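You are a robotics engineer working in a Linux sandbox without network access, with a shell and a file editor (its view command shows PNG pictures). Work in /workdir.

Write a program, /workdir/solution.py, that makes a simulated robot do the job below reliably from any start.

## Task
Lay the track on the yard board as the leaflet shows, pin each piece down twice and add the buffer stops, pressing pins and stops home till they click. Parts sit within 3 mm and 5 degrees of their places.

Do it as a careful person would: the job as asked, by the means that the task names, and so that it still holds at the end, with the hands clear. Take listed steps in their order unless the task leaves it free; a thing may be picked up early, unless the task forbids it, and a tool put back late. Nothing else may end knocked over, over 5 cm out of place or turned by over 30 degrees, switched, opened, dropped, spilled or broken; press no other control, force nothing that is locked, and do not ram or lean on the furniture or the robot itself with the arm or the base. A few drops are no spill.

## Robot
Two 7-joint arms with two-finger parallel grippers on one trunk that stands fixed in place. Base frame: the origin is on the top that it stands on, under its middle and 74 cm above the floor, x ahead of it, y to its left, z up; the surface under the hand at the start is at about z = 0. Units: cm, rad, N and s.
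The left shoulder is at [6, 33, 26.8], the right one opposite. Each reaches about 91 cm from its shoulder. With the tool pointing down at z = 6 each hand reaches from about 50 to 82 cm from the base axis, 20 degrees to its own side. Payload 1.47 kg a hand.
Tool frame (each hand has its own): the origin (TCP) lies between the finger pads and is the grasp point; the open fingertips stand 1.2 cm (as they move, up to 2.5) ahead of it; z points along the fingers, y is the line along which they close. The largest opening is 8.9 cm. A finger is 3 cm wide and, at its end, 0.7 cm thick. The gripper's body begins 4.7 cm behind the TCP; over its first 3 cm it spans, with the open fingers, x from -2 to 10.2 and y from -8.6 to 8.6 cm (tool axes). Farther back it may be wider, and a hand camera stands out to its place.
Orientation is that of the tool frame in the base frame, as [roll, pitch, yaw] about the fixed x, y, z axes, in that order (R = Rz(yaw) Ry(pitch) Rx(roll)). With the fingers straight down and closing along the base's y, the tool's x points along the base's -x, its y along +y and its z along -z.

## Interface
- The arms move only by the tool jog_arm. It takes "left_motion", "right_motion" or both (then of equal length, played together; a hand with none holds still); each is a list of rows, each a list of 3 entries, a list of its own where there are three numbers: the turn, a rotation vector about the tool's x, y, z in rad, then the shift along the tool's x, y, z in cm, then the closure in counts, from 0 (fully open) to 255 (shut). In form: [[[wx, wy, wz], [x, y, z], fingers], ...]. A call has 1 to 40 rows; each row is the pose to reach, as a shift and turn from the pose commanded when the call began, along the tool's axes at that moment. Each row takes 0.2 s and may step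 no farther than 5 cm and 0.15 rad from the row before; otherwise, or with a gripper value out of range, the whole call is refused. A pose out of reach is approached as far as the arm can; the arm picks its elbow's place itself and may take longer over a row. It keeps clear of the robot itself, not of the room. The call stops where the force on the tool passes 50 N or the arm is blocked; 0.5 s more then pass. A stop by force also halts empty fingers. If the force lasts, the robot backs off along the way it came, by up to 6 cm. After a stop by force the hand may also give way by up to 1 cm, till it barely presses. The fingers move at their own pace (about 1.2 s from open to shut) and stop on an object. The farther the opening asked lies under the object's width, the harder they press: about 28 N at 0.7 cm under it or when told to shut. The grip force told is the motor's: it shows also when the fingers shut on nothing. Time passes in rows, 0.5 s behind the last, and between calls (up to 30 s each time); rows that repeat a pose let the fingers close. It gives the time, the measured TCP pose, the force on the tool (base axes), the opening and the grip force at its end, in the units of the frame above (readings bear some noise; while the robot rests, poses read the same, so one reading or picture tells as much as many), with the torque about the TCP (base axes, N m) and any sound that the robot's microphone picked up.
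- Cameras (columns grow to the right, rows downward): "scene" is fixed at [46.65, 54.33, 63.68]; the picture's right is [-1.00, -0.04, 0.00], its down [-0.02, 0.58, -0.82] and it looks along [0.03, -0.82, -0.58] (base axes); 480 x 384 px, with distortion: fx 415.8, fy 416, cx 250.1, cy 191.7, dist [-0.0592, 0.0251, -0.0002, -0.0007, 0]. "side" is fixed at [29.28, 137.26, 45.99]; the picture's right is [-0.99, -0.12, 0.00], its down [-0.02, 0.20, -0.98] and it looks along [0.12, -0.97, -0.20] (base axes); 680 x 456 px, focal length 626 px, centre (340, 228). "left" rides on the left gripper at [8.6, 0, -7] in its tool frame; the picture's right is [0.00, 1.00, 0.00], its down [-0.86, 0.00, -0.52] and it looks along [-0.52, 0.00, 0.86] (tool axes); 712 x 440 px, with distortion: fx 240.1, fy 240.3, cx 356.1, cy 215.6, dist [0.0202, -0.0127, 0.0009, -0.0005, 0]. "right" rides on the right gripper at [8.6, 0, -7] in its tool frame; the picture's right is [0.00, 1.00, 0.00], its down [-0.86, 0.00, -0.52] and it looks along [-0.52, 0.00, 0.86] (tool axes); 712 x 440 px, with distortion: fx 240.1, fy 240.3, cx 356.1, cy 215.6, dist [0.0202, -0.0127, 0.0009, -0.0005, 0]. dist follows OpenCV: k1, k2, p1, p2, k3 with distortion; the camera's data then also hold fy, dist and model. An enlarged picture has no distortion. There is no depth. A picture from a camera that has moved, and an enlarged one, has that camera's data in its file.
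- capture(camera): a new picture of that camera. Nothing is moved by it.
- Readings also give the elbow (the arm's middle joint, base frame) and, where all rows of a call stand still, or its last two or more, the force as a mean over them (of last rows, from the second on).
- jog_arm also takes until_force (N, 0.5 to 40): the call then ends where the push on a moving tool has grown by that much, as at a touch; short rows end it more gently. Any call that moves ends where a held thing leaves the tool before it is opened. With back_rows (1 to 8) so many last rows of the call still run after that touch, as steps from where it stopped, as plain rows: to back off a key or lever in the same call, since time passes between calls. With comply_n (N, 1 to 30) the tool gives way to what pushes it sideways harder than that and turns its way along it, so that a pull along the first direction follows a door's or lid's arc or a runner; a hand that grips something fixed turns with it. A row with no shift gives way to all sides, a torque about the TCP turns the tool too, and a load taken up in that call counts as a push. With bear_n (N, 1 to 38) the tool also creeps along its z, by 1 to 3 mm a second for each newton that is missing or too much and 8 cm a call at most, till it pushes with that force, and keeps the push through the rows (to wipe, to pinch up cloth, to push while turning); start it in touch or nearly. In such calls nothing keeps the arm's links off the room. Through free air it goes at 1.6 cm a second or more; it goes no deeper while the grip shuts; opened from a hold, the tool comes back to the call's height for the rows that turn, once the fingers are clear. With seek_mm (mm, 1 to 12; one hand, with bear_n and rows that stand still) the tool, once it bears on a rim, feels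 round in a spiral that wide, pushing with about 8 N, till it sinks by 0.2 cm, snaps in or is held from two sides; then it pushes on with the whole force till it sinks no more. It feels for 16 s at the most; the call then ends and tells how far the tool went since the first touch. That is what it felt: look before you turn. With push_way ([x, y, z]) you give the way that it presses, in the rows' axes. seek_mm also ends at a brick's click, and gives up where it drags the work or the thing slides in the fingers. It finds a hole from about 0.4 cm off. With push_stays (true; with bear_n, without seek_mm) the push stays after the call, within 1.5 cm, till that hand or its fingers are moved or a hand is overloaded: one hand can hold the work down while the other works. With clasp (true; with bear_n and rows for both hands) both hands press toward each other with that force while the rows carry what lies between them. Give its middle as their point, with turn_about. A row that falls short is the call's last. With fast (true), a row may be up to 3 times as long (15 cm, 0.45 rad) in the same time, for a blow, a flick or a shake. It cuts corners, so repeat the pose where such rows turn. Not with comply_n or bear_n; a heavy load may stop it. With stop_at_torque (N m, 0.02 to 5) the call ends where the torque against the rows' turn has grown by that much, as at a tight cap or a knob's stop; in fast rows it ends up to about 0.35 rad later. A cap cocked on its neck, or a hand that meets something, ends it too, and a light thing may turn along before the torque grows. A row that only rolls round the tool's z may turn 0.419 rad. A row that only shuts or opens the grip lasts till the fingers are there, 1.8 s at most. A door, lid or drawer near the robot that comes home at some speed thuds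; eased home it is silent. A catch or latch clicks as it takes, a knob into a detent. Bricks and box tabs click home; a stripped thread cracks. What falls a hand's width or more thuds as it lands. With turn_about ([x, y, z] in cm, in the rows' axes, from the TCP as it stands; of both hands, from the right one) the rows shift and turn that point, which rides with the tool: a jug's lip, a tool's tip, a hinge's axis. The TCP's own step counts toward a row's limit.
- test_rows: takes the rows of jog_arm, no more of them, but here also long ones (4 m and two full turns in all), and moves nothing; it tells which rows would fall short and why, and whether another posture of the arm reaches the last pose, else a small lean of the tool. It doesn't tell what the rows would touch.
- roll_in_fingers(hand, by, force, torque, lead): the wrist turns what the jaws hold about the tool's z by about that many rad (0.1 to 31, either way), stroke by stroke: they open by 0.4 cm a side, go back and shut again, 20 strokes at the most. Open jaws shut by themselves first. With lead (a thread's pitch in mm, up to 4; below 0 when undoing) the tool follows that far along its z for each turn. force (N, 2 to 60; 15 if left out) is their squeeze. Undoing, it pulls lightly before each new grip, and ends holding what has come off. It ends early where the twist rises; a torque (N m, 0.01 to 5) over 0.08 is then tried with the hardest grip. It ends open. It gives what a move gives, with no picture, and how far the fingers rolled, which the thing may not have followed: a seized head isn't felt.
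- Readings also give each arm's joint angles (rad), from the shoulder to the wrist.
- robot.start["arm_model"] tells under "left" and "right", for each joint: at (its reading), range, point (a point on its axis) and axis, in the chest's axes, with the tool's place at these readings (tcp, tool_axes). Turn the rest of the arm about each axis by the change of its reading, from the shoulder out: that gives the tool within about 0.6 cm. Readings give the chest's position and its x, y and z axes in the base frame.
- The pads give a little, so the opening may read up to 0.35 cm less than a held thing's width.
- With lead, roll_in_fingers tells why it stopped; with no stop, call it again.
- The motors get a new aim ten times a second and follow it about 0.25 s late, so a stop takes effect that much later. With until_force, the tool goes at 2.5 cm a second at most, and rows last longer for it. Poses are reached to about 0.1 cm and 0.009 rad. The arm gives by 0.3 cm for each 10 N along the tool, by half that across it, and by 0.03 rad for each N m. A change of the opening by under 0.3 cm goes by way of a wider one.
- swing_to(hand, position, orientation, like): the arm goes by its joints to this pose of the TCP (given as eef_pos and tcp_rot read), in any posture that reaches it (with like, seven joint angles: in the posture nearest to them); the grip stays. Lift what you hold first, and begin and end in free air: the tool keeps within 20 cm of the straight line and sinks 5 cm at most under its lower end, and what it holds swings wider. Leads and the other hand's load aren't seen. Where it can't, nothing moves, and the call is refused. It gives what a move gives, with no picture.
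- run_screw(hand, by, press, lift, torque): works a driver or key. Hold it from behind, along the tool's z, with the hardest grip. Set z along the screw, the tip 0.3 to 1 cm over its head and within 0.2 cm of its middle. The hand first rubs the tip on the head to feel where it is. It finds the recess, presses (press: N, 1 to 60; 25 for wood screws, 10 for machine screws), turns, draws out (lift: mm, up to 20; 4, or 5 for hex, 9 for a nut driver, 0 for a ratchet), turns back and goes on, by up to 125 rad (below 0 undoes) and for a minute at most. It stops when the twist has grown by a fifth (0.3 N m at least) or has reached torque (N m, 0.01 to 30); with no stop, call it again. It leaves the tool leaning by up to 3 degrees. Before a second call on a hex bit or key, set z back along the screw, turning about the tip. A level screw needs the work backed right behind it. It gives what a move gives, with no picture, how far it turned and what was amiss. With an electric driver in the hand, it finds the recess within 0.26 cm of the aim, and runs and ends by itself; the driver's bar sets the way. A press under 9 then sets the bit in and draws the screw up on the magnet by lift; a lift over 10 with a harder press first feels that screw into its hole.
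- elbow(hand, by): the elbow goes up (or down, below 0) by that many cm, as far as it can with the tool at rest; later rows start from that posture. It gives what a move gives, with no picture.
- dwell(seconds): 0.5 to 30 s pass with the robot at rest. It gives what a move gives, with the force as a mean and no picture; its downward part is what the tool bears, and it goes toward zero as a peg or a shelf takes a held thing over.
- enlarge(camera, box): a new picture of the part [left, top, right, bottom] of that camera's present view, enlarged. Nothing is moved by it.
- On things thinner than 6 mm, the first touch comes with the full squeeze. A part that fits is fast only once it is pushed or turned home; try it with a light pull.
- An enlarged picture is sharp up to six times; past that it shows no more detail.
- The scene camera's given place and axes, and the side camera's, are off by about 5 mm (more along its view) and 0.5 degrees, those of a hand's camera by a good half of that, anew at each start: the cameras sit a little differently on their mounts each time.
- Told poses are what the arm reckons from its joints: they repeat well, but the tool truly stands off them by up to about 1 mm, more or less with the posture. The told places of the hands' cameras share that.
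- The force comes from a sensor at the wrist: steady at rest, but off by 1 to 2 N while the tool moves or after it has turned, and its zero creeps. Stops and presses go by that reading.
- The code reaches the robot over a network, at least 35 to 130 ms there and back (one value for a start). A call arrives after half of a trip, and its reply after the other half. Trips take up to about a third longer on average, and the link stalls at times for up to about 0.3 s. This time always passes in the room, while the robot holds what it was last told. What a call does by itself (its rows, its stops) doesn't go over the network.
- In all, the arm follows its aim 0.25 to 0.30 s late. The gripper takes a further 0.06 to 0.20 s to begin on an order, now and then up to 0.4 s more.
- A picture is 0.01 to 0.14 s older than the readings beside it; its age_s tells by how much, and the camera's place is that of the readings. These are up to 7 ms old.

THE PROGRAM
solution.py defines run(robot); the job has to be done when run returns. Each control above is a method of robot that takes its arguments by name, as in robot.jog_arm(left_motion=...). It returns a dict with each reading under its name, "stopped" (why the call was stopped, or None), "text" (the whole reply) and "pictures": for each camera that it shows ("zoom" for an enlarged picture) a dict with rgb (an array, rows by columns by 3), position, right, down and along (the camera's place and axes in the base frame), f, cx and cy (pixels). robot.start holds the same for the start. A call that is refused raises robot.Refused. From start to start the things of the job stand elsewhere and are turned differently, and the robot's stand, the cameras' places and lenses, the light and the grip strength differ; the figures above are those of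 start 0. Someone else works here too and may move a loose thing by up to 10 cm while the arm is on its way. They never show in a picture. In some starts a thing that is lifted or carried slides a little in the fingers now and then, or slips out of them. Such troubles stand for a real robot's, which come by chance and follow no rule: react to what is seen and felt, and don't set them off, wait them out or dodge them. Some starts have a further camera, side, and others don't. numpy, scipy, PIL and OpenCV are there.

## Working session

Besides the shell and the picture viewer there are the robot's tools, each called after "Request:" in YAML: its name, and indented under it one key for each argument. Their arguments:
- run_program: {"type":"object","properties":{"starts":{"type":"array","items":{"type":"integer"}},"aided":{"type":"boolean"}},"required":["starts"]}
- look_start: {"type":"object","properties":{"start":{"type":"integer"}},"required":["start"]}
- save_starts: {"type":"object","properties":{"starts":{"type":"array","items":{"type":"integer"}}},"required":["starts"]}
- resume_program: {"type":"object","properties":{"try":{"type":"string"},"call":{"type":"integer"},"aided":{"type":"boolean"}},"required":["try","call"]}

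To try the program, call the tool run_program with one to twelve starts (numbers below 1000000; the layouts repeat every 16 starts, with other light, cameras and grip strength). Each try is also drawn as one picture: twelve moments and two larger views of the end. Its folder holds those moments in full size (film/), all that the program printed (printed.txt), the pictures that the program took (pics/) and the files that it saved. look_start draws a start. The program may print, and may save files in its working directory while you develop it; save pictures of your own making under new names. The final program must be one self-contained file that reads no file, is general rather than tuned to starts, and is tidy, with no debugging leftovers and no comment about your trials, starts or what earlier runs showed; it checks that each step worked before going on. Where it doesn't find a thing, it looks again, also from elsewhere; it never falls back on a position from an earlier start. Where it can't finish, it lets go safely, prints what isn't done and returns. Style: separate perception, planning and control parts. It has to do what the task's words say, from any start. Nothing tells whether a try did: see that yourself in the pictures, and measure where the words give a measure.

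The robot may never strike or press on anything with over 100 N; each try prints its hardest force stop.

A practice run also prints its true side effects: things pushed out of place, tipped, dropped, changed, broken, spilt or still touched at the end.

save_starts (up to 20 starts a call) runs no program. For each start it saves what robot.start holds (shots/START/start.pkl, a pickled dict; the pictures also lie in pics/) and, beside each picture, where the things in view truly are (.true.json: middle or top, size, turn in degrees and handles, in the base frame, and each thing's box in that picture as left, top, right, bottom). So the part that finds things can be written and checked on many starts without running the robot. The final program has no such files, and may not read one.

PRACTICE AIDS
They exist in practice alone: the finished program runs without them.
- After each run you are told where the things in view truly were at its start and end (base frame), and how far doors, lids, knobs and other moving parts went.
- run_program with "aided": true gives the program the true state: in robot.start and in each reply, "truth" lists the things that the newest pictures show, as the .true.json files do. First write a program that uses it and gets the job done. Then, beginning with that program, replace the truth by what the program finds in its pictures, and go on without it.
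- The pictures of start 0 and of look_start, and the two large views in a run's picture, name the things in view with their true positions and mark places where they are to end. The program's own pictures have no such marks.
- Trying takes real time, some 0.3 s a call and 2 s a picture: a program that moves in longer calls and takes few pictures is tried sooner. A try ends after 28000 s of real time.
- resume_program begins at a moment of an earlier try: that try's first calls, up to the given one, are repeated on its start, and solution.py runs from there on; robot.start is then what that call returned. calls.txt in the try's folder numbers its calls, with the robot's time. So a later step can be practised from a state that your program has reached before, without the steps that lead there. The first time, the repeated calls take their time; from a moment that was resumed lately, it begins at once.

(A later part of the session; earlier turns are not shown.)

```bash
cd /workdir && cat src/c2_red.py src/c3_track.py src/c4_board.py
```

```text
def redness(view):
    return view.rgb @ np.float32([1, -2, 1])


def red_mask(view):
    red, gray = (ndimage.gaussian_filter(image, 0.7) for image in (redness(view), view.gray))
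    return ndimage.binary_fill_holes(ndimage.binary_opening(red > 0.42 * gray + 7))


def hull_of(view, solid, frame):
    """The corners of a convex solid's silhouette, and the outward normal of the side that follows each."""
    pixels = view.project(apply(frame, solid))
    hull = pixels[cv2.convexHull(pixels.astype(np.float32), returnPoints=False)[:, 0]]
    return hull, unit(np.roll(hull, -1, axis=0) - hull)[:, ::-1] * (1, -1)


def outside_by(view, pixels, solids, frame):
    """How far each pixel lies outside the silhouette of these convex solids, in cm."""
    distance = np.full(len(pixels), 1e3)
    for solid in solids:
        hull, normals = hull_of(view, solid, frame)
        distance = np.minimum(distance, (pixels @ normals.T - np.sum(hull * normals, axis=1)).max(axis=1))
    return distance / view.scale(frame[:3, 3])


def silhouette(view, solids, frame):
    mask = np.zeros((view.height, view.width), np.uint8)
    for solid in solids:
        hull = hull_of(view, solid, frame)[0]
        hull -= 0.5 * unit(hull - hull.mean(axis=0))
        cv2.fillConvexPoly(mask, np.round(16 * np.clip(hull, -1e4, 1e4)).astype(np.int32), 1, shift=4)
    return mask.astype(bool)


class Outline:
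    """The edge of a red patch in a view, less what borders on covered pixels or the picture's rim."""

    def __init__(self, view, mask, covered):
        self.view, self.mask, self.covered = view, mask, covered
        contours = cv2.findContours(mask.astype(np.uint8), cv2.RETR_EXTERNAL, cv2.CHAIN_APPROX_NONE)[0]
        pixels = np.vstack(contours)[:, 0].astype(float)
        pixels = pixels[::1 + len(pixels) // 200]
        smooth = cv2.GaussianBlur(mask.astype(np.float32), (0, 0), 2)
        inward = unit(np.stack([sample(slope, pixels) for slope in np.gradient(smooth)[::-1]], axis=-1))
        pixels += inward * rising_edges(redness(view), pixels, inward, 2)[0][:, None]
        near_cover = cv2.dilate(covered.astype(np.float32), np.ones((5, 5)))
        clear = view.holds(pixels, 3) & (sample(near_cover, pixels) == 0)
        self.pixels, self.clear_share = pixels[clear], clear.mean()
        inside = np.argwhere(mask)[:, ::-1]
        self.area, self.middle = len(inside), inside.mean(axis=0)
        spreads, ways = np.linalg.eigh(np.cov(inside.T))
        self.long_way, self.slimness = ways[:, 1], np.sqrt(spreads[1] / max(spreads[0], 0.1))

    def misfit(self, solids, frame):
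        return outside_by(self.view, self.pixels, solids, frame)

    def noise(self, frame):
        return 0.008 + 0.45 / self.view.scale(frame[:3, 3])

    def level_way(self, z):
        """The patch's long way, if it lay on that level."""
        first, second = self.view.on_level(np.array([self.middle, self.middle + 5 * self.long_way]), z)
        return unit(second - first)


def halves(mask):
    """A patch cut in two, across its length and along it."""
    inside = np.argwhere(mask)
    offsets = np.moveaxis(np.indices(mask.shape), 0, -1) - inside.mean(axis=0)
    return [mask & (side * offsets @ way > 0) for way in np.linalg.eigh(np.cov(inside.T))[1].T for side in (-1, 1)]


def red_patches(view, near):
    """Outlines that may be a pin's head or a stop's beam as far off as that point; big patches also count halved."""
    count, labels, stats, _ = cv2.connectedComponentsWithStats(red_mask(view).astype(np.uint8))
    covered, outlines = hidden_by_fingers(view), []
    for k in range(1, count):
        area = stats[k, cv2.CC_STAT_AREA] / view.scale(near) ** 2
        if 0.35 < area < 9 and stats[k, cv2.CC_STAT_AREA] > 12:
            mask = labels == k
            outlines += [Outline(view, part, covered | (mask & ~part))
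                         for part in [mask] + (halves(mask) if area > 2.7 else [])]
    return [outline for outline in outlines if outline.clear_share > 0.2]


def tempered(errors):
    """Errors scaled down so that the far-off ones count little in a sum of squares."""
    return np.sign(errors) * np.sqrt(2 * np.log1p(errors ** 2 / 2))


def head_misfit(outline, pin):
    """The end face that shows may mirror the room and lose its red, so its whole rim counts as an edge."""
    misfit = outline.misfit(HEAD_SOLIDS, pin)
    facing = apply(inv(pin), outline.view.eye)[2]
    if abs(facing) < HEAD_HALF + 0.3:
        return misfit
    off_rim = outline.misfit([HEAD_FACE * (1, 1, np.sign(facing))], pin)
    return np.where((misfit < 0) & (np.abs(off_rim) < -0.5 * misfit), off_rim, misfit)


def fit_pin(outlines, guess, prior=lambda pin: []):
    """The pin's pose that explains the outlines best, and the cost per edge point."""
    def placed(x):
        return guess @ nudge(np.r_[x, 0])

    def misfit(x):
        pin = placed(x)
        edges = np.concatenate([head_misfit(outline, pin) / outline.noise(guess) for outline in outlines])
        return np.r_[tempered(edges), prior(pin)]

    fit = least_squares(misfit, np.zeros(5), max_nfev=25, ftol=1e-3, x_scale=0.3)
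    return placed(fit.x), fit.cost / len(fit.fun)


def needle_contrast(view, pin):
    """How strongly a thin line shows where this pin's needle would be."""
    centre, axis = pin[:3, 3], pin[:3, 2]
    across = unit(np.cross(axis, centre - view.eye))
    lengths, offsets = np.linspace(HEAD_HALF + 0.1, NEEDLE_END - 0.25, 30), np.arange(-10, 11) * 0.02
    pixels = view.project(centre + lengths[:, None, None] * axis + offsets[:, None] * across)
    strip = np.log(sample(view.gray, pixels) + 15).reshape(5, 6, -1).mean(axis=1)
    left, right = strip[:, 5:-5] - strip[:, :-10], strip[:, 5:-5] - strip[:, 10:]
    ridge = np.where(left * right > 0, np.minimum(np.abs(left), np.abs(right)), 0)
    return float(np.median(ridge, axis=0).max())


def flipped(pin):
    return pin @ turn(np.pi * EX)


def explain_as_pin(outlines, point):
    way = outlines[0].level_way(point[2])
    pin, cost = None, np.inf
    for axis in (way, EZ, way + EZ, way - EZ):
        if cost > 0.35:
            pin, cost = min((pin, cost), fit_pin(outlines, pin_pose(point, axis)), key=lambda fit: fit[1])
    pin = max(pin, flipped(pin), key=lambda one: sum(needle_contrast(outline.view, one) for outline in outlines))
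    return Part("pin", pin_pose(pin[:3, 3], pin[:3, 2])), cost


def stop_edges(view, stop):
    """Points on a stop's edges from dark to light, round its body and its ballast; their pixels and normals."""
    body = apply(stop, STOP_BODY)
    ring = body[cv2.convexHull(view.project(body).astype(np.float32), returnPoints=False)[:, 0]]
    sides = [(a, b, 1) for a, b in zip(ring, np.roll(ring, -1, axis=0))]
    if unit(view.eye - apply(stop, 2 * EZ)) @ stop[:3, 2] > 0.3:
        ballast = apply(stop, STOP_BALLAST)
        sides += [(a, b, 3) for a, b in zip(ballast, ballast[1:])]
    points, normals = [], []
    for a, b, density in sides:
        along = view.project(b) - view.project(a)
        count = int(2.5 * density * norm(along) / view.scale(a))
        points += list(np.linspace(a, b, count + 2)[1:-1])
        normals += [unit(along)[::-1] * (1, -1)] * count
    points, normals = np.array(points), np.array(normals)
    pixels = view.project(points)
    clear = (outside_by(view, pixels, [BEAM], stop) > 0.15) & view.holds(pixels, 4)
    return points[clear], pixels[clear], normals[clear]


def stop_contrast(view, stop):
    _, pixels, normals = stop_edges(view, stop)
    step = normals * max(0.09 * view.scale(stop[:3, 3]), 1.2)
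    dark, light = (np.log(sample(view.gray, pixels + side * step) + 10) for side in (-1, 2))
    return np.sum(np.minimum(light - dark, 0.6) - 0.15) / 25


def beam_misfit(outline, stop):
    """The beam's sides may not show red, and the body may hide a part of it."""
    misfits = [outline.misfit([BEAM], stop), outline.misfit([BEAM[1::2]], stop)]
    if apply(inv(stop), outline.view.eye)[2] < 6:
        misfits.append(np.maximum(np.abs(outline.misfit([STOP_BODY], stop)), misfits[0]))
    return np.choose(np.argmin(np.abs(misfits), axis=0), misfits)


def fit_stop(outlines, guess, reach=0.0, prior=lambda stop: []):
    """The stop's pose by its beam's outlines and its other edges within reach, and the cost per edge point."""
    edges = []
    for outline in outlines if reach else []:
        view = outline.view
        points, pixels, normals = stop_edges(view, guess)
        offsets, rises = rising_edges(np.log(view.gray + 10), pixels, normals, int(reach * view.scale(guess[:3, 3])) + 1)
        good = (rises > 0.12) & (sample(np.float32(outline.covered), pixels) == 0)
        edges.append((outline, apply(inv(guess), points[good]), (pixels + offsets[:, None] * normals)[good], normals[good]))

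    def placed(x):
        return guess @ pose(BEAM_MIDDLE) @ nudge(x) @ pose(-BEAM_MIDDLE)

    def misfit(x):
        stop = placed(x)
        errors = [0.5 * beam_misfit(outline, stop) / outline.noise(guess) for outline in outlines]
        for outline, points, pixels, normals in edges:
            off = np.sum((outline.view.project(apply(stop, points)) - pixels) * normals, axis=1)
            errors.append(off / outline.view.scale(guess[:3, 3]) / outline.noise(guess))
        return np.r_[tempered(np.concatenate(errors)), x[4] / 0.1, prior(stop)]

    fit = least_squares(misfit, np.zeros(6), max_nfev=25, ftol=1e-3, x_scale=0.3)
    return placed(fit.x), fit.cost / len(fit.fun)


def explain_as_stop(outlines, point):
    guess = flat_pose(*point, bearing(outlines[0].level_way(point[2])) + np.pi / 2) @ pose(-BEAM_MIDDLE)
    beam = fit_stop(outlines, guess)[0] @ pose(BEAM_MIDDLE)
    beam[:3, :3] = axes_from(EZ - beam[2, 1] * beam[:3, 1], np.cross(beam[:3, 1], EZ))
    guesses = [raised(beam @ turn(yaw * EZ) @ turn(roll * EY) @ pose(-BEAM_MIDDLE), lift)
               for yaw in (0, np.pi) for roll in compass(60) for lift in (-0.2, 0)]
    stop = max((one for one in guesses if apply(one, STOP_BODY)[:, 2].min() > -0.9), default=guess,
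               key=lambda one: sum(stop_contrast(outline.view, one) for outline in outlines) + 0.15 * one[2, 2])
    stop, cost = fit_stop(outlines, fit_stop(outlines, stop, 0.2)[0], 0.08)
    if stop[2, 2] > np.cos(9 * DEG):
        stop, cost = fit_stop(outlines, stop, 0.08, lambda one: one[:2, 2] / 0.001)
    return Part("stop", stop), cost


def red_match(outline, part):
    """How well a part's red and a patch cover each other, from 0 to 1."""
    view = outline.view
    shape = silhouette(view, HEAD_SOLIDS if part.kind == "pin" else [BEAM], part.frame)
    both = np.sum(shape & outline.mask)
    if part.kind == "stop":
        seen_from_above = apply(inv(part.frame), view.eye)[2] > 6
        shape &= silhouette(view, [BEAM[1::2]], part.frame) if seen_from_above else ~silhouette(view, [STOP_BODY], part.frame)
    return min(np.sum(shape & outline.mask) / max(np.sum(shape & (outline.mask | ~outline.covered)), 1), both / outline.area)


def find_red_parts(views, near):
    """The pins and stops that show in both views, and the places of red things that are neither."""
    guesses = []
    for outlines in itertools.product(*(red_patches(view, near) for view in views)):
        point, miss = triangulate(views, [outline.middle for outline in outlines])
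        if miss < 0.25 and -0.3 < point[2] < 6.5 and min(outline.clear_share for outline in outlines) > 0.55:
            slim = np.mean([outline.slimness for outline in outlines]) > 3
            part, cost = (explain_as_stop if slim else explain_as_pin)(outlines, point)
            match = np.mean([red_match(outline, part) for outline in outlines])
            guesses.append((cost + 4 * (1 - match), part, outlines, point))
    parts, doubts, used = [], [], [np.zeros_like(view.gray, bool) for view in views]
    for cost, part, outlines, point in sorted(guesses, key=lambda guess: guess[0]):
        if all(taken[outline.mask].mean() < 0.3 for taken, outline in zip(used, outlines)):
            used = [taken | outline.mask for taken, outline in zip(used, outlines)]
            part.cost = cost
            if cost < 2.6:
                parts.append(part)
            else:
                doubts.append(point)
    return parts, doubts


def disc(radius, cell, inner=-1.0):
    reach = int(np.ceil(radius / cell)) + 1
    distance = np.hypot(*np.mgrid[-reach:reach + 1, -reach:reach + 1]) * cell
    weights = np.clip((radius - distance) / cell + 0.5, 0, 1) * np.clip((distance - inner) / cell + 0.5, 0, 1)
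    return np.float32(weights / weights.sum())


def ring_scores(blue, cell):
    """High where a white ring on a dark ground is centred."""
    ring = np.min([cv2.filter2D(blue, -1, part) for part in quarters(disc(0.25, cell, 0.1))], axis=0)
    ground = cv2.filter2D(blue, -1, disc(0.56, cell, 0.38))
    return (ring - ground) / (ring + ground + 40)


def quarters(kernel):
    half = len(kernel) // 2
    y, x = np.mgrid[-half:half + 1, -half:half + 1]
    parts = [kernel * (x * np.cos(a) + y * np.sin(a) >= 0.6 * np.hypot(x, y)) for a in np.arange(8) * 45 * DEG]
    return [np.float32(part / part.sum()) for part in parts]


def find_ring(view, guess, reach):
    """The middle of the white ring near the guess, on its level, or None."""
    cell = 0.03
    blue, places = patch(view, view.rgb[..., 2], guess, reach + 0.6, cell)
    place, score = peak_place(np.where(norm(places - guess) < reach, ring_scores(blue, cell), -1), places)
    if score < 0.15:
        return None
    sharp = cv2.filter2D(blue, -1, disc(0.27, cell, 0.1)) - cv2.filter2D(blue, -1, disc(0.36, cell, 0.27))
    return peak_place(np.where(norm(places - place) < 0.12, sharp, -255), places)[0]


def flat_fit(model, seen, z):
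    """The level pose at height z that lays the model's points on the seen ones."""
    a, b = (np.asarray(points)[:, :2] @ (1, 1j) for points in (model, seen))
    spin = np.exp(1j * np.angle(np.sum((b - b.mean()) * np.conj(a - a.mean()))))
    origin = b.mean() - spin * a.mean()
    return flat_pose(origin.real, origin.imag, z, np.angle(spin))


def ring_candidates(view, centre, radius):
    cell = max(0.06, 0.8 / view.scale(centre))
    blue, places = patch(view, view.rgb[..., 2], centre * (1, 1, 0) + 2.4 * EZ, radius, cell)
    scores = ring_scores(blue, cell)
    peaks = places[(scores == ndimage.maximum_filter(scores, int(1 / cell))) & (scores > 0.13)]
    return view.project(peaks[in_sight(view, peaks, 3)])


def find_rings(views, centre, radius):
    rings = []
    for pixels in itertools.product(*(ring_candidates(view, centre, radius) for view in views)):
        point, miss = triangulate(views, pixels)
        if miss < 0.3 and 0.2 < point[2] < 5.5:
            seen = [find_ring(view, point, 0.3) for view in views]
            if all(place is not None for place in seen):
                rings.append(triangulate(views, [view.project(place) for view, place in zip(views, seen)])[0])
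    return rings


def rail_contrast(view, frame, bend, shares):
    """How much brighter than their surroundings the rails of that road show."""
    offsets = np.arange(-14, 15) * 0.025
    points = np.array([[road(bend, shares, side + offset) for offset in offsets] for side in (-0.86, 0.86)])
    strips = np.log(sample(view.gray, view.project(apply(frame, points + TRACK_HEIGHT * EZ))) + 10)
    ridges = strips[:, 10:-10] - np.maximum(strips[:, :-20], strips[:, 20:])
    return float(np.clip(ridges, -0.3, 0.6).mean(axis=(0, 2)).max())


def piece_pose(kind, rings):
    """The pose of a piece whose rings are at these two places, if it does not lean sideways."""
    def between(first, second):
        along = unit(second - first)
        return pose((first + second) / 2, axes_from(EZ - along[2] * along, along))

    return between(*rings) @ inv(between(*rings_of(kind)))


def find_pieces(views, centre, radius):
    """The track pieces whose rings both show within that radius, told apart by their rails."""
    def rails(frame, bend, start):
        return np.mean([rail_contrast(view, frame, bend, np.linspace(start, 0.97, 80)) for view in views])

    guesses = []
    for rings in itertools.permutations(find_rings(views, centre, radius), 2):
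        for kind, bends in ROADS.items():
            if abs(norm(rings[1] - rings[0]) - norm(np.diff(rings_of(kind), axis=0)[0])) < 0.3:
                frame = piece_pose(kind, rings)
                main = rails(frame, bends[0], 0.03)
                branch = sum(rails(frame, bend, 0.65) - 0.5 * main for bend in bends[1:])
                if main + branch > 0.36:
                    guesses.append((main + branch, Part(kind, frame), np.array(rings)))
    pieces, used = [], np.full((1, 3), np.inf)
    for score, piece, rings in sorted(guesses, key=lambda guess: -guess[0]):
        if norm(rings[:, None] - used).min() > 1:
            piece.cost = score
            pieces.append(piece)
            used = np.vstack([used, rings])
    return pieces


def best_match(evidence, places, marks, blanks, yaws):
    """The level pose at which the evidence is high on the marks and low on the blanks, and its score."""
    cell = norm(places[0, 1] - places[0, 0])
    points = np.vstack([marks, blanks])
    weights = np.r_[np.full(len(marks), 1 / len(marks)), np.full(len(blanks), -1 / len(blanks))]
    reach = int(norm(points[:, :2]).max() / cell) + 3
    best = None, -np.inf
    for yaw in yaws:
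        template = np.zeros((2 * reach + 1,) * 2, np.float32)
        columns, rows = np.round(apply(turn(yaw * EZ), points)[:, :2].T / cell).astype(int) + reach
        np.add.at(template, (rows, columns), weights)
        scores = cv2.filter2D(np.float32(evidence), -1, template, borderType=cv2.BORDER_CONSTANT)
        place, score = peak_place(scores, places)
        if score > best[1]:
            best = flat_pose(place[0], place[1], 0, yaw), score
    return best


def grid_points(half, step):
    x, y = np.meshgrid(*[np.linspace(-size, size, int(2 * size / step) + 1) for size in half])
    return np.column_stack([x.ravel(), y.ravel(), np.zeros(x.size)])


def board_pattern():
    """Points on the dark shoulders that line the roads, and points on the board's bare wood."""
    def lines(offset):
        return np.vstack([apply(place, road(bend, np.linspace(0, 1, 60), offset)) * (1, 1, 0)
                          for kind, place in LAYOUT for bend in ROADS[kind]])

    def away_from(points, others, gap):
        return points[norm(points[:, None] - others).min(axis=1) > gap]

    shoulders = away_from(np.vstack([lines(2.05), lines(-2.05)]), lines(0), 2.0)
    return shoulders, away_from(grid_points(BOARD_HALF - (3.5, 1), 0.45), shoulders, 0.9)


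def spot_board(view, centre, radius, cell, yaws):
    """The board's likeliest pose by the pattern of its shoulders, and a score that is near 1 for a full match."""
    gray, places = patch(view, view.gray, centre * (1, 1, 0) + (BOARD_TOP + 0.1) * EZ, radius, cell)
    shade = np.log(gray + 10)
    width = int(0.9 / cell) * 2 + 1
    lines = cv2.morphologyEx(shade, cv2.MORPH_BLACKHAT, cv2.getStructuringElement(cv2.MORPH_ELLIPSE, (width, width)))
    evidence = np.minimum(lines / 0.4, 1) * in_sight(view, places, 2)
    return best_match(ndimage.gaussian_filter(evidence, 0.6), places, *board_pattern(), yaws)


def fit_holes(views, guess, holes, reach=0.7):
    """The level pose near the guess at which these holes show in the views, or None."""
    pairs = [(hole, find_hole(view, apply(guess, hole), reach))
             for view in views for hole in holes[in_sight(view, apply(guess, holes))]]
    pairs = [pair for pair in pairs if pair[1] is not None]
    while len(pairs) >= 9:
        holes, seen = map(np.array, zip(*pairs))
        frame = flat_fit(holes, seen, 0)
        errors = norm(apply(frame, holes) - seen)
        if errors.max() < 0.2:
            return frame
        del pairs[errors.argmax()]
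    return None


def find_board(views, guess):
    """The board's exact pose from views that show most of it, or None."""
    yaws = bearing(guess[:3, 0]) + np.arange(-8, 8.1, 0.5) * DEG
    rough = max((spot_board(view, guess[:3, 3], 40, 0.2, yaws) for view in views), key=lambda match: match[1])[0]
    return fit_holes(views, rough, HOLES)


def find_cork(views, centre, radius, bench):
    """The frame of the tray with the cork block, by the block's orange top and its holes, or None."""
    evidence = []
    for view in views:
        warmth, places = patch(view, np.log((view.rgb[..., 0] + 5) / (view.rgb[..., 1] + 5)),
                               centre * (1, 1, 0) + CORK_TOP * EZ, radius + 10, 0.2)
        evidence.append(np.where(warmth < 0.7, np.maximum(warmth, 0), 0) * in_sight(view, places))
    around = grid_points(CORK_HALF + 1, 0.25)
    inside = np.all(np.abs(around[:, :2]) < CORK_HALF, axis=1)
    rim = inside & np.any(np.abs(around[:, :2]) > CORK_HALF - 1.5, axis=1)
    yaws = bearing(bench[:3, 0]) + np.arange(-45, 46, 2) * DEG
    rough = best_match(np.min(evidence, axis=0), places, around[rim], around[~inside], yaws)[0]
    if all(in_sight(view, apply(rough, CORK_HOLES)).all() for view in views):
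        return fit_holes(views, rough, CORK_HOLES)
    return None


def bench_frame(views, board):
    """The board's frame, turned if need be so that y points away from the side where the loose red parts lie."""
    lead = 0
    for view in views:
        if 10 < view.eye[2]:
            rows, columns = np.nonzero(red_mask(view))
            x, y, _ = apply(inv(board), view.on_level(np.column_stack([columns, rows]), 1.2)).T
            lead += np.sum(np.sign(y)[(np.abs(x) < 50) & (np.abs(y) > 9) & (np.abs(y) < 30)])
    return board if lead < 0 else board @ turn(np.pi * EZ)
```

```bash
cd /workdir && cat src/d0_kin.py src/d1_plan.py src/d2_grasp.py
```

```text
# ======================================================================================
# Planning
# ======================================================================================

class ArmModel:
    """Forward and inverse kinematics of one arm, for many postures at once."""

    def __init__(self, start, side):
        model = start["arm_model"][side]
        chest = pose(start["chest position"], np.array(start["chest axes"]).T)
        self.side = side
        self.zero = np.array(model["at"])
        self.low, self.high = np.array(model["range"]).T
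        self.points = apply(chest, model["point"])
        self.axes = unit(np.array(model["axis"]) @ chest[:3, :3].T)
        tool_axes = Rotation.from_euler("xyz", start[side + "_tcp_rot"]).as_matrix()
        self.tool = pose(start[side + "_eef_pos"], tool_axes)
        self.skews = np.array([np.cross(np.eye(3), axis) for axis in self.axes])
        self.shoulder = self.points[0]

    def forward(self, postures):
        """Tool poses, and each joint's point and axis, for an array of postures."""
        change = np.atleast_2d(postures) - self.zero
        count = len(change)
        R, t = np.tile(np.eye(3), (count, 1, 1)), np.zeros((count, 3))
        points, axes = np.empty((count, 7, 3)), np.empty((count, 7, 3))
        for j, skew in enumerate(self.skews):
            points[:, j] = R @ self.points[j] + t
            axes[:, j] = R @ self.axes[j]
            angle = change[:, j, None, None]
            R = R @ (np.eye(3) + np.sin(angle) * skew + (1 - np.cos(angle)) * (skew @ skew))
            t = points[:, j] - R @ self.points[j]
        tools = np.tile(np.eye(4), (count, 1, 1))
        tools[:, :3, :3] = R @ self.tool[:3, :3]
        tools[:, :3, 3] = R @ self.tool[:3, 3] + t
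        return tools, points, axes

    def jacobian(self, postures):
        """Tool poses and Jacobians; lengths count in units of 30 cm so that they weigh like angles."""
        tools, points, axes = self.forward(postures)
        linear = np.cross(axes, tools[:, None, :3, 3] - points) / 30
        return tools, np.concatenate([linear, axes], axis=2).transpose(0, 2, 1)

    def solve(self, targets, seeds, rounds=40):
        """Postures for the target poses, each found from its seed, and which of them get there."""
        q = np.array(seeds, float)
        targets = np.broadcast_to(targets, (len(q), 4, 4))
        busy = np.arange(len(q))
        for _ in range(rounds):
            tools, J = self.jacobian(q[busy])
            error = np.hstack([(targets[busy, :3, 3] - tools[:, :3, 3]) / 30,
                               rotvec(targets[busy, :3, :3] @ tools[:, :3, :3].transpose(0, 2, 1))])
            far = norm(error) > 1e-3
            busy, J, error = busy[far], J[far], error[far]
            if not len(busy):
                break
            Jt = J.transpose(0, 2, 1)
            step = (Jt @ np.linalg.solve(J @ Jt + 0.002 * np.eye(6), error[..., None]))[..., 0]
            step *= np.minimum(1, 0.5 / np.maximum(np.abs(step).max(axis=1, keepdims=True), 1e-9))
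            moved = q[busy] + step
            moved[:, 6] = (moved[:, 6] + np.pi) % (2 * np.pi) - np.pi
            moved[:, :6] = np.clip(moved[:, :6], self.low[:6], self.high[:6])
            q[busy] = moved
        reached = self.margin(q) >= 0
        reached[busy] = False
        return q, reached

    def seeds(self, target):
        """Postures from which to search: elbow upright or leaning either way, wrist plain or turned."""
        wrist = backed(target, 24)[:3, 3]
        sense = np.sign(self.axes[0][2])
        facing = bearing(np.cross(self.axes[1], EZ))
        swivel = self.zero[0] + sense * (bearing(wrist - self.shoulder) - facing)
        swivel = (swivel + np.pi) % (2 * np.pi) - np.pi
        return np.array([[swivel - lean, -0.2, lean, 2.0, twist, 1.3, 0.0]
                         for lean, twist in ((0, 0), (0, -1.3), (0, 1.3), (-0.7, 0), (0.7, 0), (-1.3, 0), (1.3, 0))])

    def margin(self, postures):
        return np.minimum(postures - self.low, self.high - postures).min(axis=-1)

    def dexterity(self, postures):
        return np.linalg.svd(self.jacobian(postures)[1], compute_uv=False)[:, -1]


def hand_spheres(opening):
    """Coarse spheres (x, y, z, radius) round a hand and its camera, in the tool frame."""
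    half = opening / 2
    spheres = [(8.8, 0, -7.3, 2.4), (6.8, 0, -11, 1.2), (4.5, 0, -15, 1.2), (-5.4, 0, -10.5, 2.6),
               (-5.4, 0, -13, 2.6), (0, 0, -17, 4.6), (0, 0, -21, 4.6)]
    for side in (-1, 1):
        spheres += [(0, side * (half + 0.4), 0.5, 2.0), (0, side * (half + 1), -2.0, 2.0),
                    (0, side * (3.5 + 0.7 * half), -5.5, 2.2), (0, side * 2.4, -8, 3.8), (0, side * 2.2, -12.5, 4.2)]
    return np.array(spheres)


def arm_spheres(model, postures, opening):
    """Centres and radii of spheres round the upper arm, forearm, wrist and hand."""
    tools, points, axes = model.forward(postures)
    shoulder, upper, elbow, wrist = (points[:, j] for j in (1, 2, 3, 4))
    along = axes[:, 4] * np.sign(np.sum(axes[:, 4] * (wrist - elbow), axis=1, keepdims=True))
    forward = tools[:, :3, 2]
    hub = points[:, 6] + forward * np.sum((wrist - points[:, 6]) * forward, axis=1, keepdims=True)
    links = [(0.55 * shoulder + 0.45 * upper, 6.5), (0.25 * shoulder + 0.75 * upper, 6.5), (upper, 5.5),
             (elbow, 9.0), (wrist - 26 * along, 6.0), (wrist - 19 * along, 5.0), (wrist - 13 * along, 5.0),
             (wrist - 7 * along, 6.0), (wrist, 7.5), (hub, 5.0)]
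    hand = hand_spheres(opening)
    centres = hand[:, :3] @ tools[:, :3, :3].transpose(0, 2, 1) + tools[:, None, :3, 3]
    return (np.concatenate([np.stack([centre for centre, _ in links], axis=1), centres], axis=1),
            np.concatenate([[radius for _, radius in links], hand[:, 3]]))


LINK_SPHERES = 10
CARRY_HEIGHT = 6.2
ROBOT_STAND = [Box(pose(), (-5, -5, 0), (5, 5, 9)), Box(pose(), (-11, -3.5, 8.5), (8.2, 3.5, 12)),
               Box(pose((0, 0, 11), rot(-20 * DEG * EY)), (-2.5, -2.5, 0), (2.5, 2.5, 80))]


def room_behind(bench):
    """The leaflet and the wall; bench is the board's frame with y pointing toward the leaflet."""
    leaflet = bench @ pose((0, 10.5, 0), rot(-30 * DEG * EX))
    return [Box(leaflet, (-42, 0, 0), (42, 1, 31)), Box(bench, (-200, 50.5, 0), (200, 90, 200))]


class Planner:
    """Chooses postures for one arm, and ways between them that keep clear of the room and the other arm."""

    def __init__(self, model):
        self.model = model
        self.room = list(ROBOT_STAND)
        self.columns = [model.shoulder, model.shoulder * (1, -1, 1)]

    def clearance(self, postures, opening, other=None):
        """The least gap to the room, the robot itself and the other arm's spheres, for each posture."""
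        centres, radii = arm_spheres(self.model, postures, opening)
        gaps = distance_to(self.room, centres) - radii
        gaps[:, :LINK_SPHERES] = np.minimum(gaps, centres[..., 2] - radii - 6)[:, :LINK_SPHERES] - 1
        for column, first in zip(self.columns, (9, 0)):
            offset = centres - column
            offset[..., 2] = np.maximum(offset[..., 2], 0)
            girth = np.interp(centres[..., 2], (12, 20), (6.5, 9.5))
            gaps[:, first:] = np.minimum(gaps, norm(offset) - girth - radii)[:, first:]
        least = gaps.min(axis=1)
        own = norm(centres[:, :7, None] - centres[:, None, LINK_SPHERES:]) - radii[:7, None] - radii[LINK_SPHERES:]
        least = np.minimum(least, own.min(axis=(1, 2)) + 1)
        if other is not None:
            apart = norm(centres[:, :, None] - other[0]) - radii[:, None] - other[1]
            least = np.minimum(least, apart.min(axis=(1, 2)))
        return least

    def options(self, chains, current, opening):
        """Ways to run through chains of tool poses: (strain, chain's number, first posture), the best first."""
        seeds = [np.vstack([self.model.seeds(chain[0]), current]) for chain in chains]
        number = np.repeat(np.arange(len(chains)), len(seeds[0]))
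        chains = np.array(chains)
        flanges = chains[..., :3, 3] - 24 * chains[..., :3, 2]
        near = (norm(flanges - self.model.shoulder).max(axis=1) < 80)[number]
        q, first, number, cost = np.vstack(seeds)[near], None, number[near], np.zeros(near.sum())
        for step in range(chains.shape[1]):
            if not len(q):
                return []
            q, good = self.model.solve(chains[number, step], q)
            first = q if first is None else first
            margin, gap, dexterity = self.model.margin(q), self.clearance(q, opening), self.model.dexterity(q)
            good &= (margin > 0.03) & (np.abs(q[:, 6]) < self.model.high[6] - 0.12)
            good &= (np.abs(q - first).max(axis=1) < 2.2) & (gap > 0.3) & (dexterity > 0.07)
            strain = (8 * np.maximum(0, 0.4 - margin) + 0.5 * np.maximum(0, 3 - gap)
                      + 30 * np.maximum(0, 0.2 - dexterity) + 0.8 * np.abs(q[:, 2]) + 0.3 * np.abs(q[:, 4]))
            q, first, number, cost = q[good], first[good], number[good], np.maximum(cost, strain)[good]
        cost = cost + 0.2 * np.abs(first - current).max(axis=1)
        return [(cost[k], number[k], first[k]) for k in np.argsort(cost)]

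    def route(self, start, goal, opening, other, load=None):
        """Postures to swing through, or None. The hand and its load (points in the tool frame) pass over the kit."""
        outline = hand_spheres(opening)
        if load is not None:
            outline = np.vstack([outline, np.column_stack([load, np.zeros(len(load))])])

        def gaps(postures):
            rows = self.model.forward(postures)[0][:, 2]
            lowest = (rows[:, :3] @ outline[:, :3].T + rows[:, 3:] - outline[:, 3]).min(axis=1)
            return np.minimum(self.clearance(postures, opening, other), lowest - (CARRY_HEIGHT - 1.7))

        def is_clear(stops):
            legs = [np.linspace(a, b, 3 + int(np.abs(a - b).max() / 0.07)) for a, b in zip(stops, stops[1:])]
            path = np.vstack(legs)
            places = self.model.forward(path)[0][:, :3, 3]
            wanted = np.min([gap - 0.3 + 0.1 * norm(places - end) for gap, end in zip(gaps(ends), places[[0, -1]])], 0)
            return all(map(self.can_swing, legs)) and np.all(gaps(path) >= np.minimum(wanted, 1.0))

        ends = np.array([start, goal])
        for vias in self.detours(start, goal, straight=load is not None):
            if is_clear([start, *vias, goal]):
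                return [*vias, goal]
        return None

    def detours(self, start, goal, straight):
        """Lists of postures to pass on the way, from the plainest to the most roundabout."""
        def between(shares):
            seeds = start + np.outer(shares, goal - start)
            return seeds, self.model.forward(seeds)[0]

        first, last = between([0, 1])[1]
        if straight and pose_gap(first, last)[0] > 15:
            shares = np.linspace(0, 1, 2 + int(pose_gap(first, last)[0] / 15))[1:-1]
            seeds, targets = between(shares)
            for lift in (0, 2):
                targets[:, :3, 3] = first[:3, 3] + np.outer(shares, last[:3, 3] - first[:3, 3]) + lift * EZ
                vias, good = self.model.solve(targets, seeds)
                if good.all():
                    yield vias
        yield []
        roomy = self.model.shoulder * (1, 0.7, 0) + (38, 0, 0)
        for lift, draw in ((0, 0), (3, 0), (6, 0), (3, 0.4), (10, 0), (8, 0.4), (18, 0), (16, 0.5), (10, 1), (22, 1)):
            for shares in ([0.5], [0.0], [1.0], [0.25, 0.75], [0.0, 1.0], [0.0, 0.5, 1.0]):
                seeds, targets = between(shares)
                targets[:, :2, 3] += draw * (roomy - targets[:, :3, 3])[:, :2]
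                targets[:, 2, 3] += lift
                vias, good = self.model.solve(targets, seeds)
                if good.all():
                    yield vias

    def can_swing(self, leg):
        """Whether the tool keeps near enough to the straight line for a swing to be accepted."""
        places = self.model.forward(leg)[0][:, :3, 3]
        line = np.linspace(places[0], places[-1], len(places))
        return norm(places - line).max() < 16 and places[:, 2].min() > line[:, 2].min() - 3.5


def stereo_poses(point, distance, mount, yaw, lean):
    """Two tool poses side by side, from which the camera has the point above its fingers in the picture."""
    rig = pose(point, rot(lean) @ rot(yaw * EZ))
    axes = pointing_down(0, 14 * DEG)
    return [rig @ pose(distance * unit([0, side, 1]) - axes @ mount[:3, 3], axes) for side in (-0.27, 0.27)]


def sight_gap(point, eye, boxes):
    """How near the line of sight passes to any of the boxes."""
    lengths = np.geomspace(1.2, norm(eye - point), 24)
    return distance_to(boxes, point + np.outer(lengths, unit(eye - point))).min()


def stereo_choices(point, distance, mount, across, room, nearby, lean):
    """Pairs of poses that show the point past the room and nearby things, and a cost for each.

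    across: the bearing along which the two should stand apart if they can, or None.
    """
    pairs, costs = [], []
    for way in compass(8 if lean else 1):
        for yaw in compass(8 if lean else 16):
            pair = stereo_poses(point, distance, mount, (across or 0) + np.pi / 2 + yaw, lean * heading(way))
            eyes = [apply(tool, mount[:3, 3]) for tool in pair]
            if min(sight_gap(point, eye, room) for eye in eyes) > 2:
                hidden = max(0, 1.3 - min(sight_gap(point, eye, nearby) for eye in eyes))
                pairs.append(pair)
                costs.append(8 * hidden + 5 * lean + (0 if across is None else 5 * abs(np.sin(yaw))))
    return pairs, costs


class Relief:
    """The heights of the things on the table, as a map."""

    CELL = 0.1

    def __init__(self, bench, boxes):
        self.to_map = inv(bench @ pose((-70, -45, 0)))
        heights = np.zeros((750, 1500), np.float32)
        for points in sorted((box.corners() for box in boxes), key=lambda points: points[:, 2].max()):
            cells = np.round(apply(self.to_map, points)[:, :2] / self.CELL).astype(np.int32)
            cv2.fillConvexPoly(heights, cv2.convexHull(cells), float(points[:, 2].max()))
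        self.maps = {0: heights}

    def at(self, points, margin=0.0):
        """The greatest height within that margin of each point."""
        if margin not in self.maps:
            self.maps[margin] = ndimage.maximum_filter(self.maps[0], 2 * round(margin / self.CELL) + 1)
        cells = np.round(apply(self.to_map, points)[..., :2] / self.CELL).astype(int)
        cells = np.clip(cells, 0, np.array(self.maps[0].shape[::-1]) - 1)
        return self.maps[margin][cells[..., 1], cells[..., 0]]


Grasp = collections.namedtuple("Grasp", "name tool width opening cost")


def grasps_at(name, tips, axes, width, cost):
    """Grasps with the middle of the shut fingertips at that point, from a roomy and from a narrow opening."""
    tool = backed(pose(tips, axes), fingertip(width))
    return [Grasp(name, tool, width, width + room, cost + extra) for room, extra in ((1.4, 0), (0.7, 1))]


def needle_grasps(pin):
    """Ways to hold a lying pin by its needle, with the head standing out on the side away from the camera."""
    axis = pin.frame[:3, 2]
    if not -0.3 < axis[2] < 0.75:
        return []
    axes = axes_from(axis[2] * axis - EZ, axis)
    return [grasp for depth, cost in ((0.48, 0), (0.33, 1.5)) for gap in (0.2, 0.5) for grasp in grasps_at(
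        "needle", pin.middle + axes @ (HEAD_HALF + gap + FINGER_HALF, 0, depth), axes, 0.14, cost + 3 * (gap - 0.2))]


def top_grasps(pin):
    """Ways to hold a pin that stands on its needle just as it is pushed home."""
    axis = pin.frame[:3, 2]
    if axis[2] > -0.9:
        return []
    return [grasp for yaw in compass(12) for grasp in grasps_at(
        "top", pin.middle + HEAD_GRIP * axis, axes_from(axis, heading(yaw)), 2 * HEAD_RADIUS, 0)]


def head_grasps(pin):
    """Ways to lift a pin by its head, across it or by its two flat ends."""
    axis, grasps = pin.frame[:3, 2], []
    upright = abs(axis[2]) > 0.9
    for yaw, tilt, offset, depth in itertools.product(bearing(axis) + compass(12 if upright else 2), (0, 25, -20),
                                                      (0, 0.7, -0.7, 1.3, -1.3), (0.45, 0.28, 0.1)):
        axes = pointing_down(yaw, tilt * DEG)
        cost = abs(tilt) / 15 + 1.2 * offset ** 2 + (2 if upright else 14) * (0.45 - depth)
        grasps += grasps_at("across", pin.middle + axes @ (offset, 0, depth), axes, 2 * HEAD_RADIUS, cost)
    if abs(axis[2]) < 0.6:
        for side, offset, tilt in itertools.product((-1, 1), (0, 0.6, -0.6, 1.0, -1.0, 1.25, -1.25), (0, 15)):
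            axes = axes_from(axis[2] * axis - EZ, side * np.cross(EZ, axis)) @ rot(tilt * DEG * EY)
            cost = 2 + offset ** 2 + tilt / 8
            grasps += grasps_at("ends", pin.middle + axes @ (offset, 0, -0.17), axes, 2 * HEAD_HALF, cost)
    return grasps


def stop_grasps(stop):
    """Ways to hold a stop: across its width with the beam toward the camera to fit it, or anyhow to move it."""
    grasps, axes = [], stop.frame[:3, :3]
    if axes[2, 2] > 0.999:
        for tilt, offset, height in itertools.product((0, 15, -15), (0, 0.6, -0.6), (1.0, 1.5)):
            tips = apply(stop.frame, (offset, 0, height + FINGER_HALF * np.sin(abs(tilt) * DEG)))
            cost = abs(tilt) / 10 + abs(offset) + 3 * (height - 1)
            grasps += grasps_at("fit", tips, axes @ pointing_down(np.pi, tilt * DEG), STOP_WIDTH, cost)
    middle = apply(stop.frame, 1.45 * EZ)
    for closing, width, extra in ((axes[:, 1], STOP_WIDTH, 0), (axes[:, 0], 2.5, 3)):
        if abs(closing[2]) < 0.6:
            for side, tilt, offset, depth in itertools.product((-1, 1), (0, 25, 45, -25), (0, 0.8, -0.8), (0.5, 0, -0.4)):
                tool = axes_from(closing[2] * closing - EZ, side * np.cross(EZ, closing)) @ rot(tilt * DEG * EY)
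                still_off = angle_between(setting_way(stop.moved(inv(pose(axes=tool)))), -axes[:, 2] @ tool)
                cost = 8 + extra + abs(tilt) / 25 + abs(offset) - 3 * depth + 6 * still_off
                grasps += grasps_at("move", middle + tool @ (offset, 0, depth), tool, width, cost)
    return grasps


def piece_grasps(piece):
    """Ways to hold a track piece across its road so that the hand's camera sees both rings."""
    bend, grasps = ROADS[piece.kind][0], []
    best, lengths = (4.0, (4.0, 4.6, 5.2)) if piece.kind == "point" else (8.4, np.arange(3.4, 13.5))
    for length, back, tilt in itertools.product(lengths, (0, np.pi), (0, 7, 14, 21, 28)):
        share = length / PIECE_LENGTH
        extra = (length + FINGER_HALF) ** 2 / (2 * CURVE_RADIUS) if piece.kind == "point" else 0.0
        tips = road(bend, share, extra / 2) + (0.38 + FINGER_HALF * np.sin(tilt * DEG)) * EZ
        axes = piece.frame[:3, :3] @ pointing_down(bend * CURVE_ANGLE * share + back, tilt * DEG)
        cost = 0.25 * abs(length - best) + (tilt / 9) ** 2
        for grasp in grasps_at("fit", apply(piece.frame, tips), axes, TRACK_WIDTH + extra, cost):
            sight = apply(inv(grasp.tool) @ piece.frame, rings_of(piece.kind)) - CAMERA_PLACE
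            angles = np.arctan2(-sight[:, 0], sight[:, 2])
            if -6.5 * DEG < angles.min() and angles.max() < 65 * DEG:
                grasps.append(grasp)
    return grasps


def finger_undersides(width, opening):
    """Points under all that the fingers sweep as they shut from that opening, in the tool frame."""
    tip, points = max(fingertip(width), fingertip(opening)), []
    for half, thickness, back in ((FINGER_HALF - 0.05, 0.72, 0), (1.1, 1.45, 1.0), (1.6, 2.2, 3.6)):
        points += [(x, side * y, tip - back) for x in np.linspace(-half, half, 13) for side in (-1, 1)
                   for y in np.linspace(width / 2, opening / 2 + thickness, 6)]
    return np.array(points + [(x, side * (opening / 2 + y), tip - back) for x in (-FINGER_HALF, FINGER_HALF)
                              for side in (-1, 1) for y in (0, 0.7) for back in np.arange(0.4, 3, 0.4)])


def hand_is_clear(relief, tool, opening):
    """Whether the gripper's body and camera stay over the things on the table."""
    spheres = hand_spheres(opening)
    spheres = spheres[spheres[:, 2] < -3]
    centres = apply(tool, spheres[:, :3])
    return np.all(centres[:, 2] - spheres[:, 3] > relief.at(centres, 2.0) + 0.3)


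def clear_grasps(grasps, relief):
    """Those of the grasps for which the hand has room, the dearer the tighter it is."""
    undersides = {key: finger_undersides(*key) for key in {(grasp.width, grasp.opening) for grasp in grasps}}
    clear = []
    for grasp in grasps:
        points = apply(grasp.tool, undersides[grasp.width, grasp.opening])
        for margin, extra in ((0.6, 0), (0.3, 0.7), (0.1, 3), (0, 7)):
            if np.all(points[:, 2] > relief.at(points, margin) + 0.04):
                if hand_is_clear(relief, grasp.tool, grasp.opening):
                    clear.append(grasp._replace(cost=grasp.cost + extra))
                break
    return clear


def lowest_point(tool, opening, load=None):
    """The height of the lowest point of the fingers and their load."""
    points = corners((-FINGER_HALF, -opening / 2 - 0.7, 0), (FINGER_HALF, opening / 2 + 0.7, fingertip(opening)))
    if load is not None:
        shape = np.vstack([*HEAD_SOLIDS, NEEDLE_END * EZ])
        points = np.vstack([points, apply(load.frame, shape) if load.kind == "pin" else load.corners()])
    return apply(tool, points)[:, 2].min()


def hovering(tool, opening, load=None):
    """The pose straight over this one at which the hand is carried about."""
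    return raised(tool, max(1.5, CARRY_HEIGHT - lowest_point(tool, opening, load)))


def setting_way(load):
    """The direction in the tool frame that should point down as the load is set on the table."""
    axis = load.frame[:3, 2]
    if load.kind != "pin":
        down = -axis
    else:
        down = -EX if abs(axis[2]) > 0.85 else unit(EZ - axis[2] * axis)
    lean = min(angle_between(down, EZ), (50 if down[0] < 0 else 30) * DEG)
    return np.cos(lean) * EZ + np.sin(lean) * unit(down * (1, 1, 0))


def free_spots(scene, relief, size, shoulders):
    """Flat, empty spots of that radius on the table or the tray, the best for both arms first."""
    spots = apply(scene.bench, grid_points((28, 13), 1.0) + (32, -9, 0))
    levels = Relief(scene.bench, scene.fixtures()).at(spots)
    rim = relief.at(spots[:, None] + 0.7 * size * np.array([heading(angle) for angle in compass(12)]))
    good = (relief.at(spots, size) < levels + 0.01) & (rim.min(axis=1) > levels - 0.01) & (np.abs(levels - BOARD_TOP) > 0.01)
    spots[:, 2] = levels
    cost = sum(0.2 * np.maximum(0, np.abs(norm((spots - shoulder)[:, :2]) - 48) - 14) for shoulder in shoulders)
    cost += 0.3 * np.maximum(0, 20 - norm(spots)) + 0.5 * levels + 0.04 * np.abs(apply(inv(scene.bench), spots)[:, 1] + 8)
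    chosen = []
    for spot in spots[good][np.argsort(cost[good])]:
        if all(norm(spot - other) > 4 for other in chosen):
            chosen.append(spot)
    return chosen[:5]


def setting_poses(load, opening, spots, relief):
    """Tool poses that set the load down on one of the spots, and their costs."""
    down, poses, costs = setting_way(load), [], []
    middle = apply(load.frame, 1.2 * EZ) if load.kind == "pin" else load.middle
    for (rank, spot), yaw in itertools.product(enumerate(spots), compass(12)):
        axes = pointing_down(yaw) @ axes_from(down, EX).T
        tool = pose(spot - axes @ middle, axes)
        tool = raised(tool, spot[2] + 0.05 - lowest_point(tool, opening, load))
        if hand_is_clear(relief, tool, opening + 1.5):
            poses.append(tool)
            costs.append(0.5 * rank)
    return poses, costs


def taking_poses(pin, giver):
    """For the hand that takes a pin from the other: two poses to look from, the way in, and the grasp."""
    grasp = backed(pose(apply(pin, HEAD_GRIP * EZ), axes_from(pin[:3, 2], giver[:3, 2])), fingertip(2 * HEAD_RADIUS))
    return [grasp @ pose((2.5, side, -6.5)) for side in (-6.5, 6.5)] + [backed(grasp, 2.2), grasp]


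def offering_poses(load, bench):
    """Poses, low over the middle of the table, in which the left hand holds a pin's head out to the right one."""
    poses, costs = [], []
    for along, aside, yaw in itertools.product((14, 20, 26, 32, 38, 44), (-6, -12), (0, 20, -20, 40, -40)):
        axes = pointing_down((90 + yaw) * DEG, -41 * DEG)
        poses.append(pose(apply(bench, (along, aside, CARRY_HEIGHT + 2.4)) - axes @ load.middle, axes))
        costs.append(abs(along - 38) / 15 + abs(aside) / 20 + abs(yaw) / 60)
    return poses, costs


def holding_poses(scene, relief, pin):
    """Poses in which shut fingers, leaning away from a pin in the cork, hold its tray down; and their costs."""
    poses, costs = [], []
    for spot in apply(scene.tray, grid_points(CORK_HALF - 1.3, 1.9)) + CORK_TOP * EZ:
        away = (spot - pin.middle) * (1, 1, 0)
        if 4.5 < norm(away) < 8 and relief.at(spot, 2.0) < CORK_TOP + 0.1:
            for yaw in bearing(-away) + np.array([0, 35, -35, 70, -70]) * DEG:
                axes = pointing_down(yaw, 48 * DEG)
                tool = pose(spot - axes @ (-FINGER_HALF, 0, fingertip(0)), axes)
                if hand_is_clear(relief, tool, 0):
                    poses.append(tool)
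                    costs.append(0.3 * norm(away) + 2 * heading(yaw) @ unit(away))
    return poses, costs


def search_offsets(first, spacing):
    """Where to try next round a spot that was missed: along the first direction, then all round."""
    angles = bearing(first) + np.array([0, 180, 60, 240, 120, 300]) * DEG
    return [np.zeros(3)] + [spacing * heading(angle) for angle in angles] + [side * 2 * spacing * unit(first) for side in (1, -1)]
```

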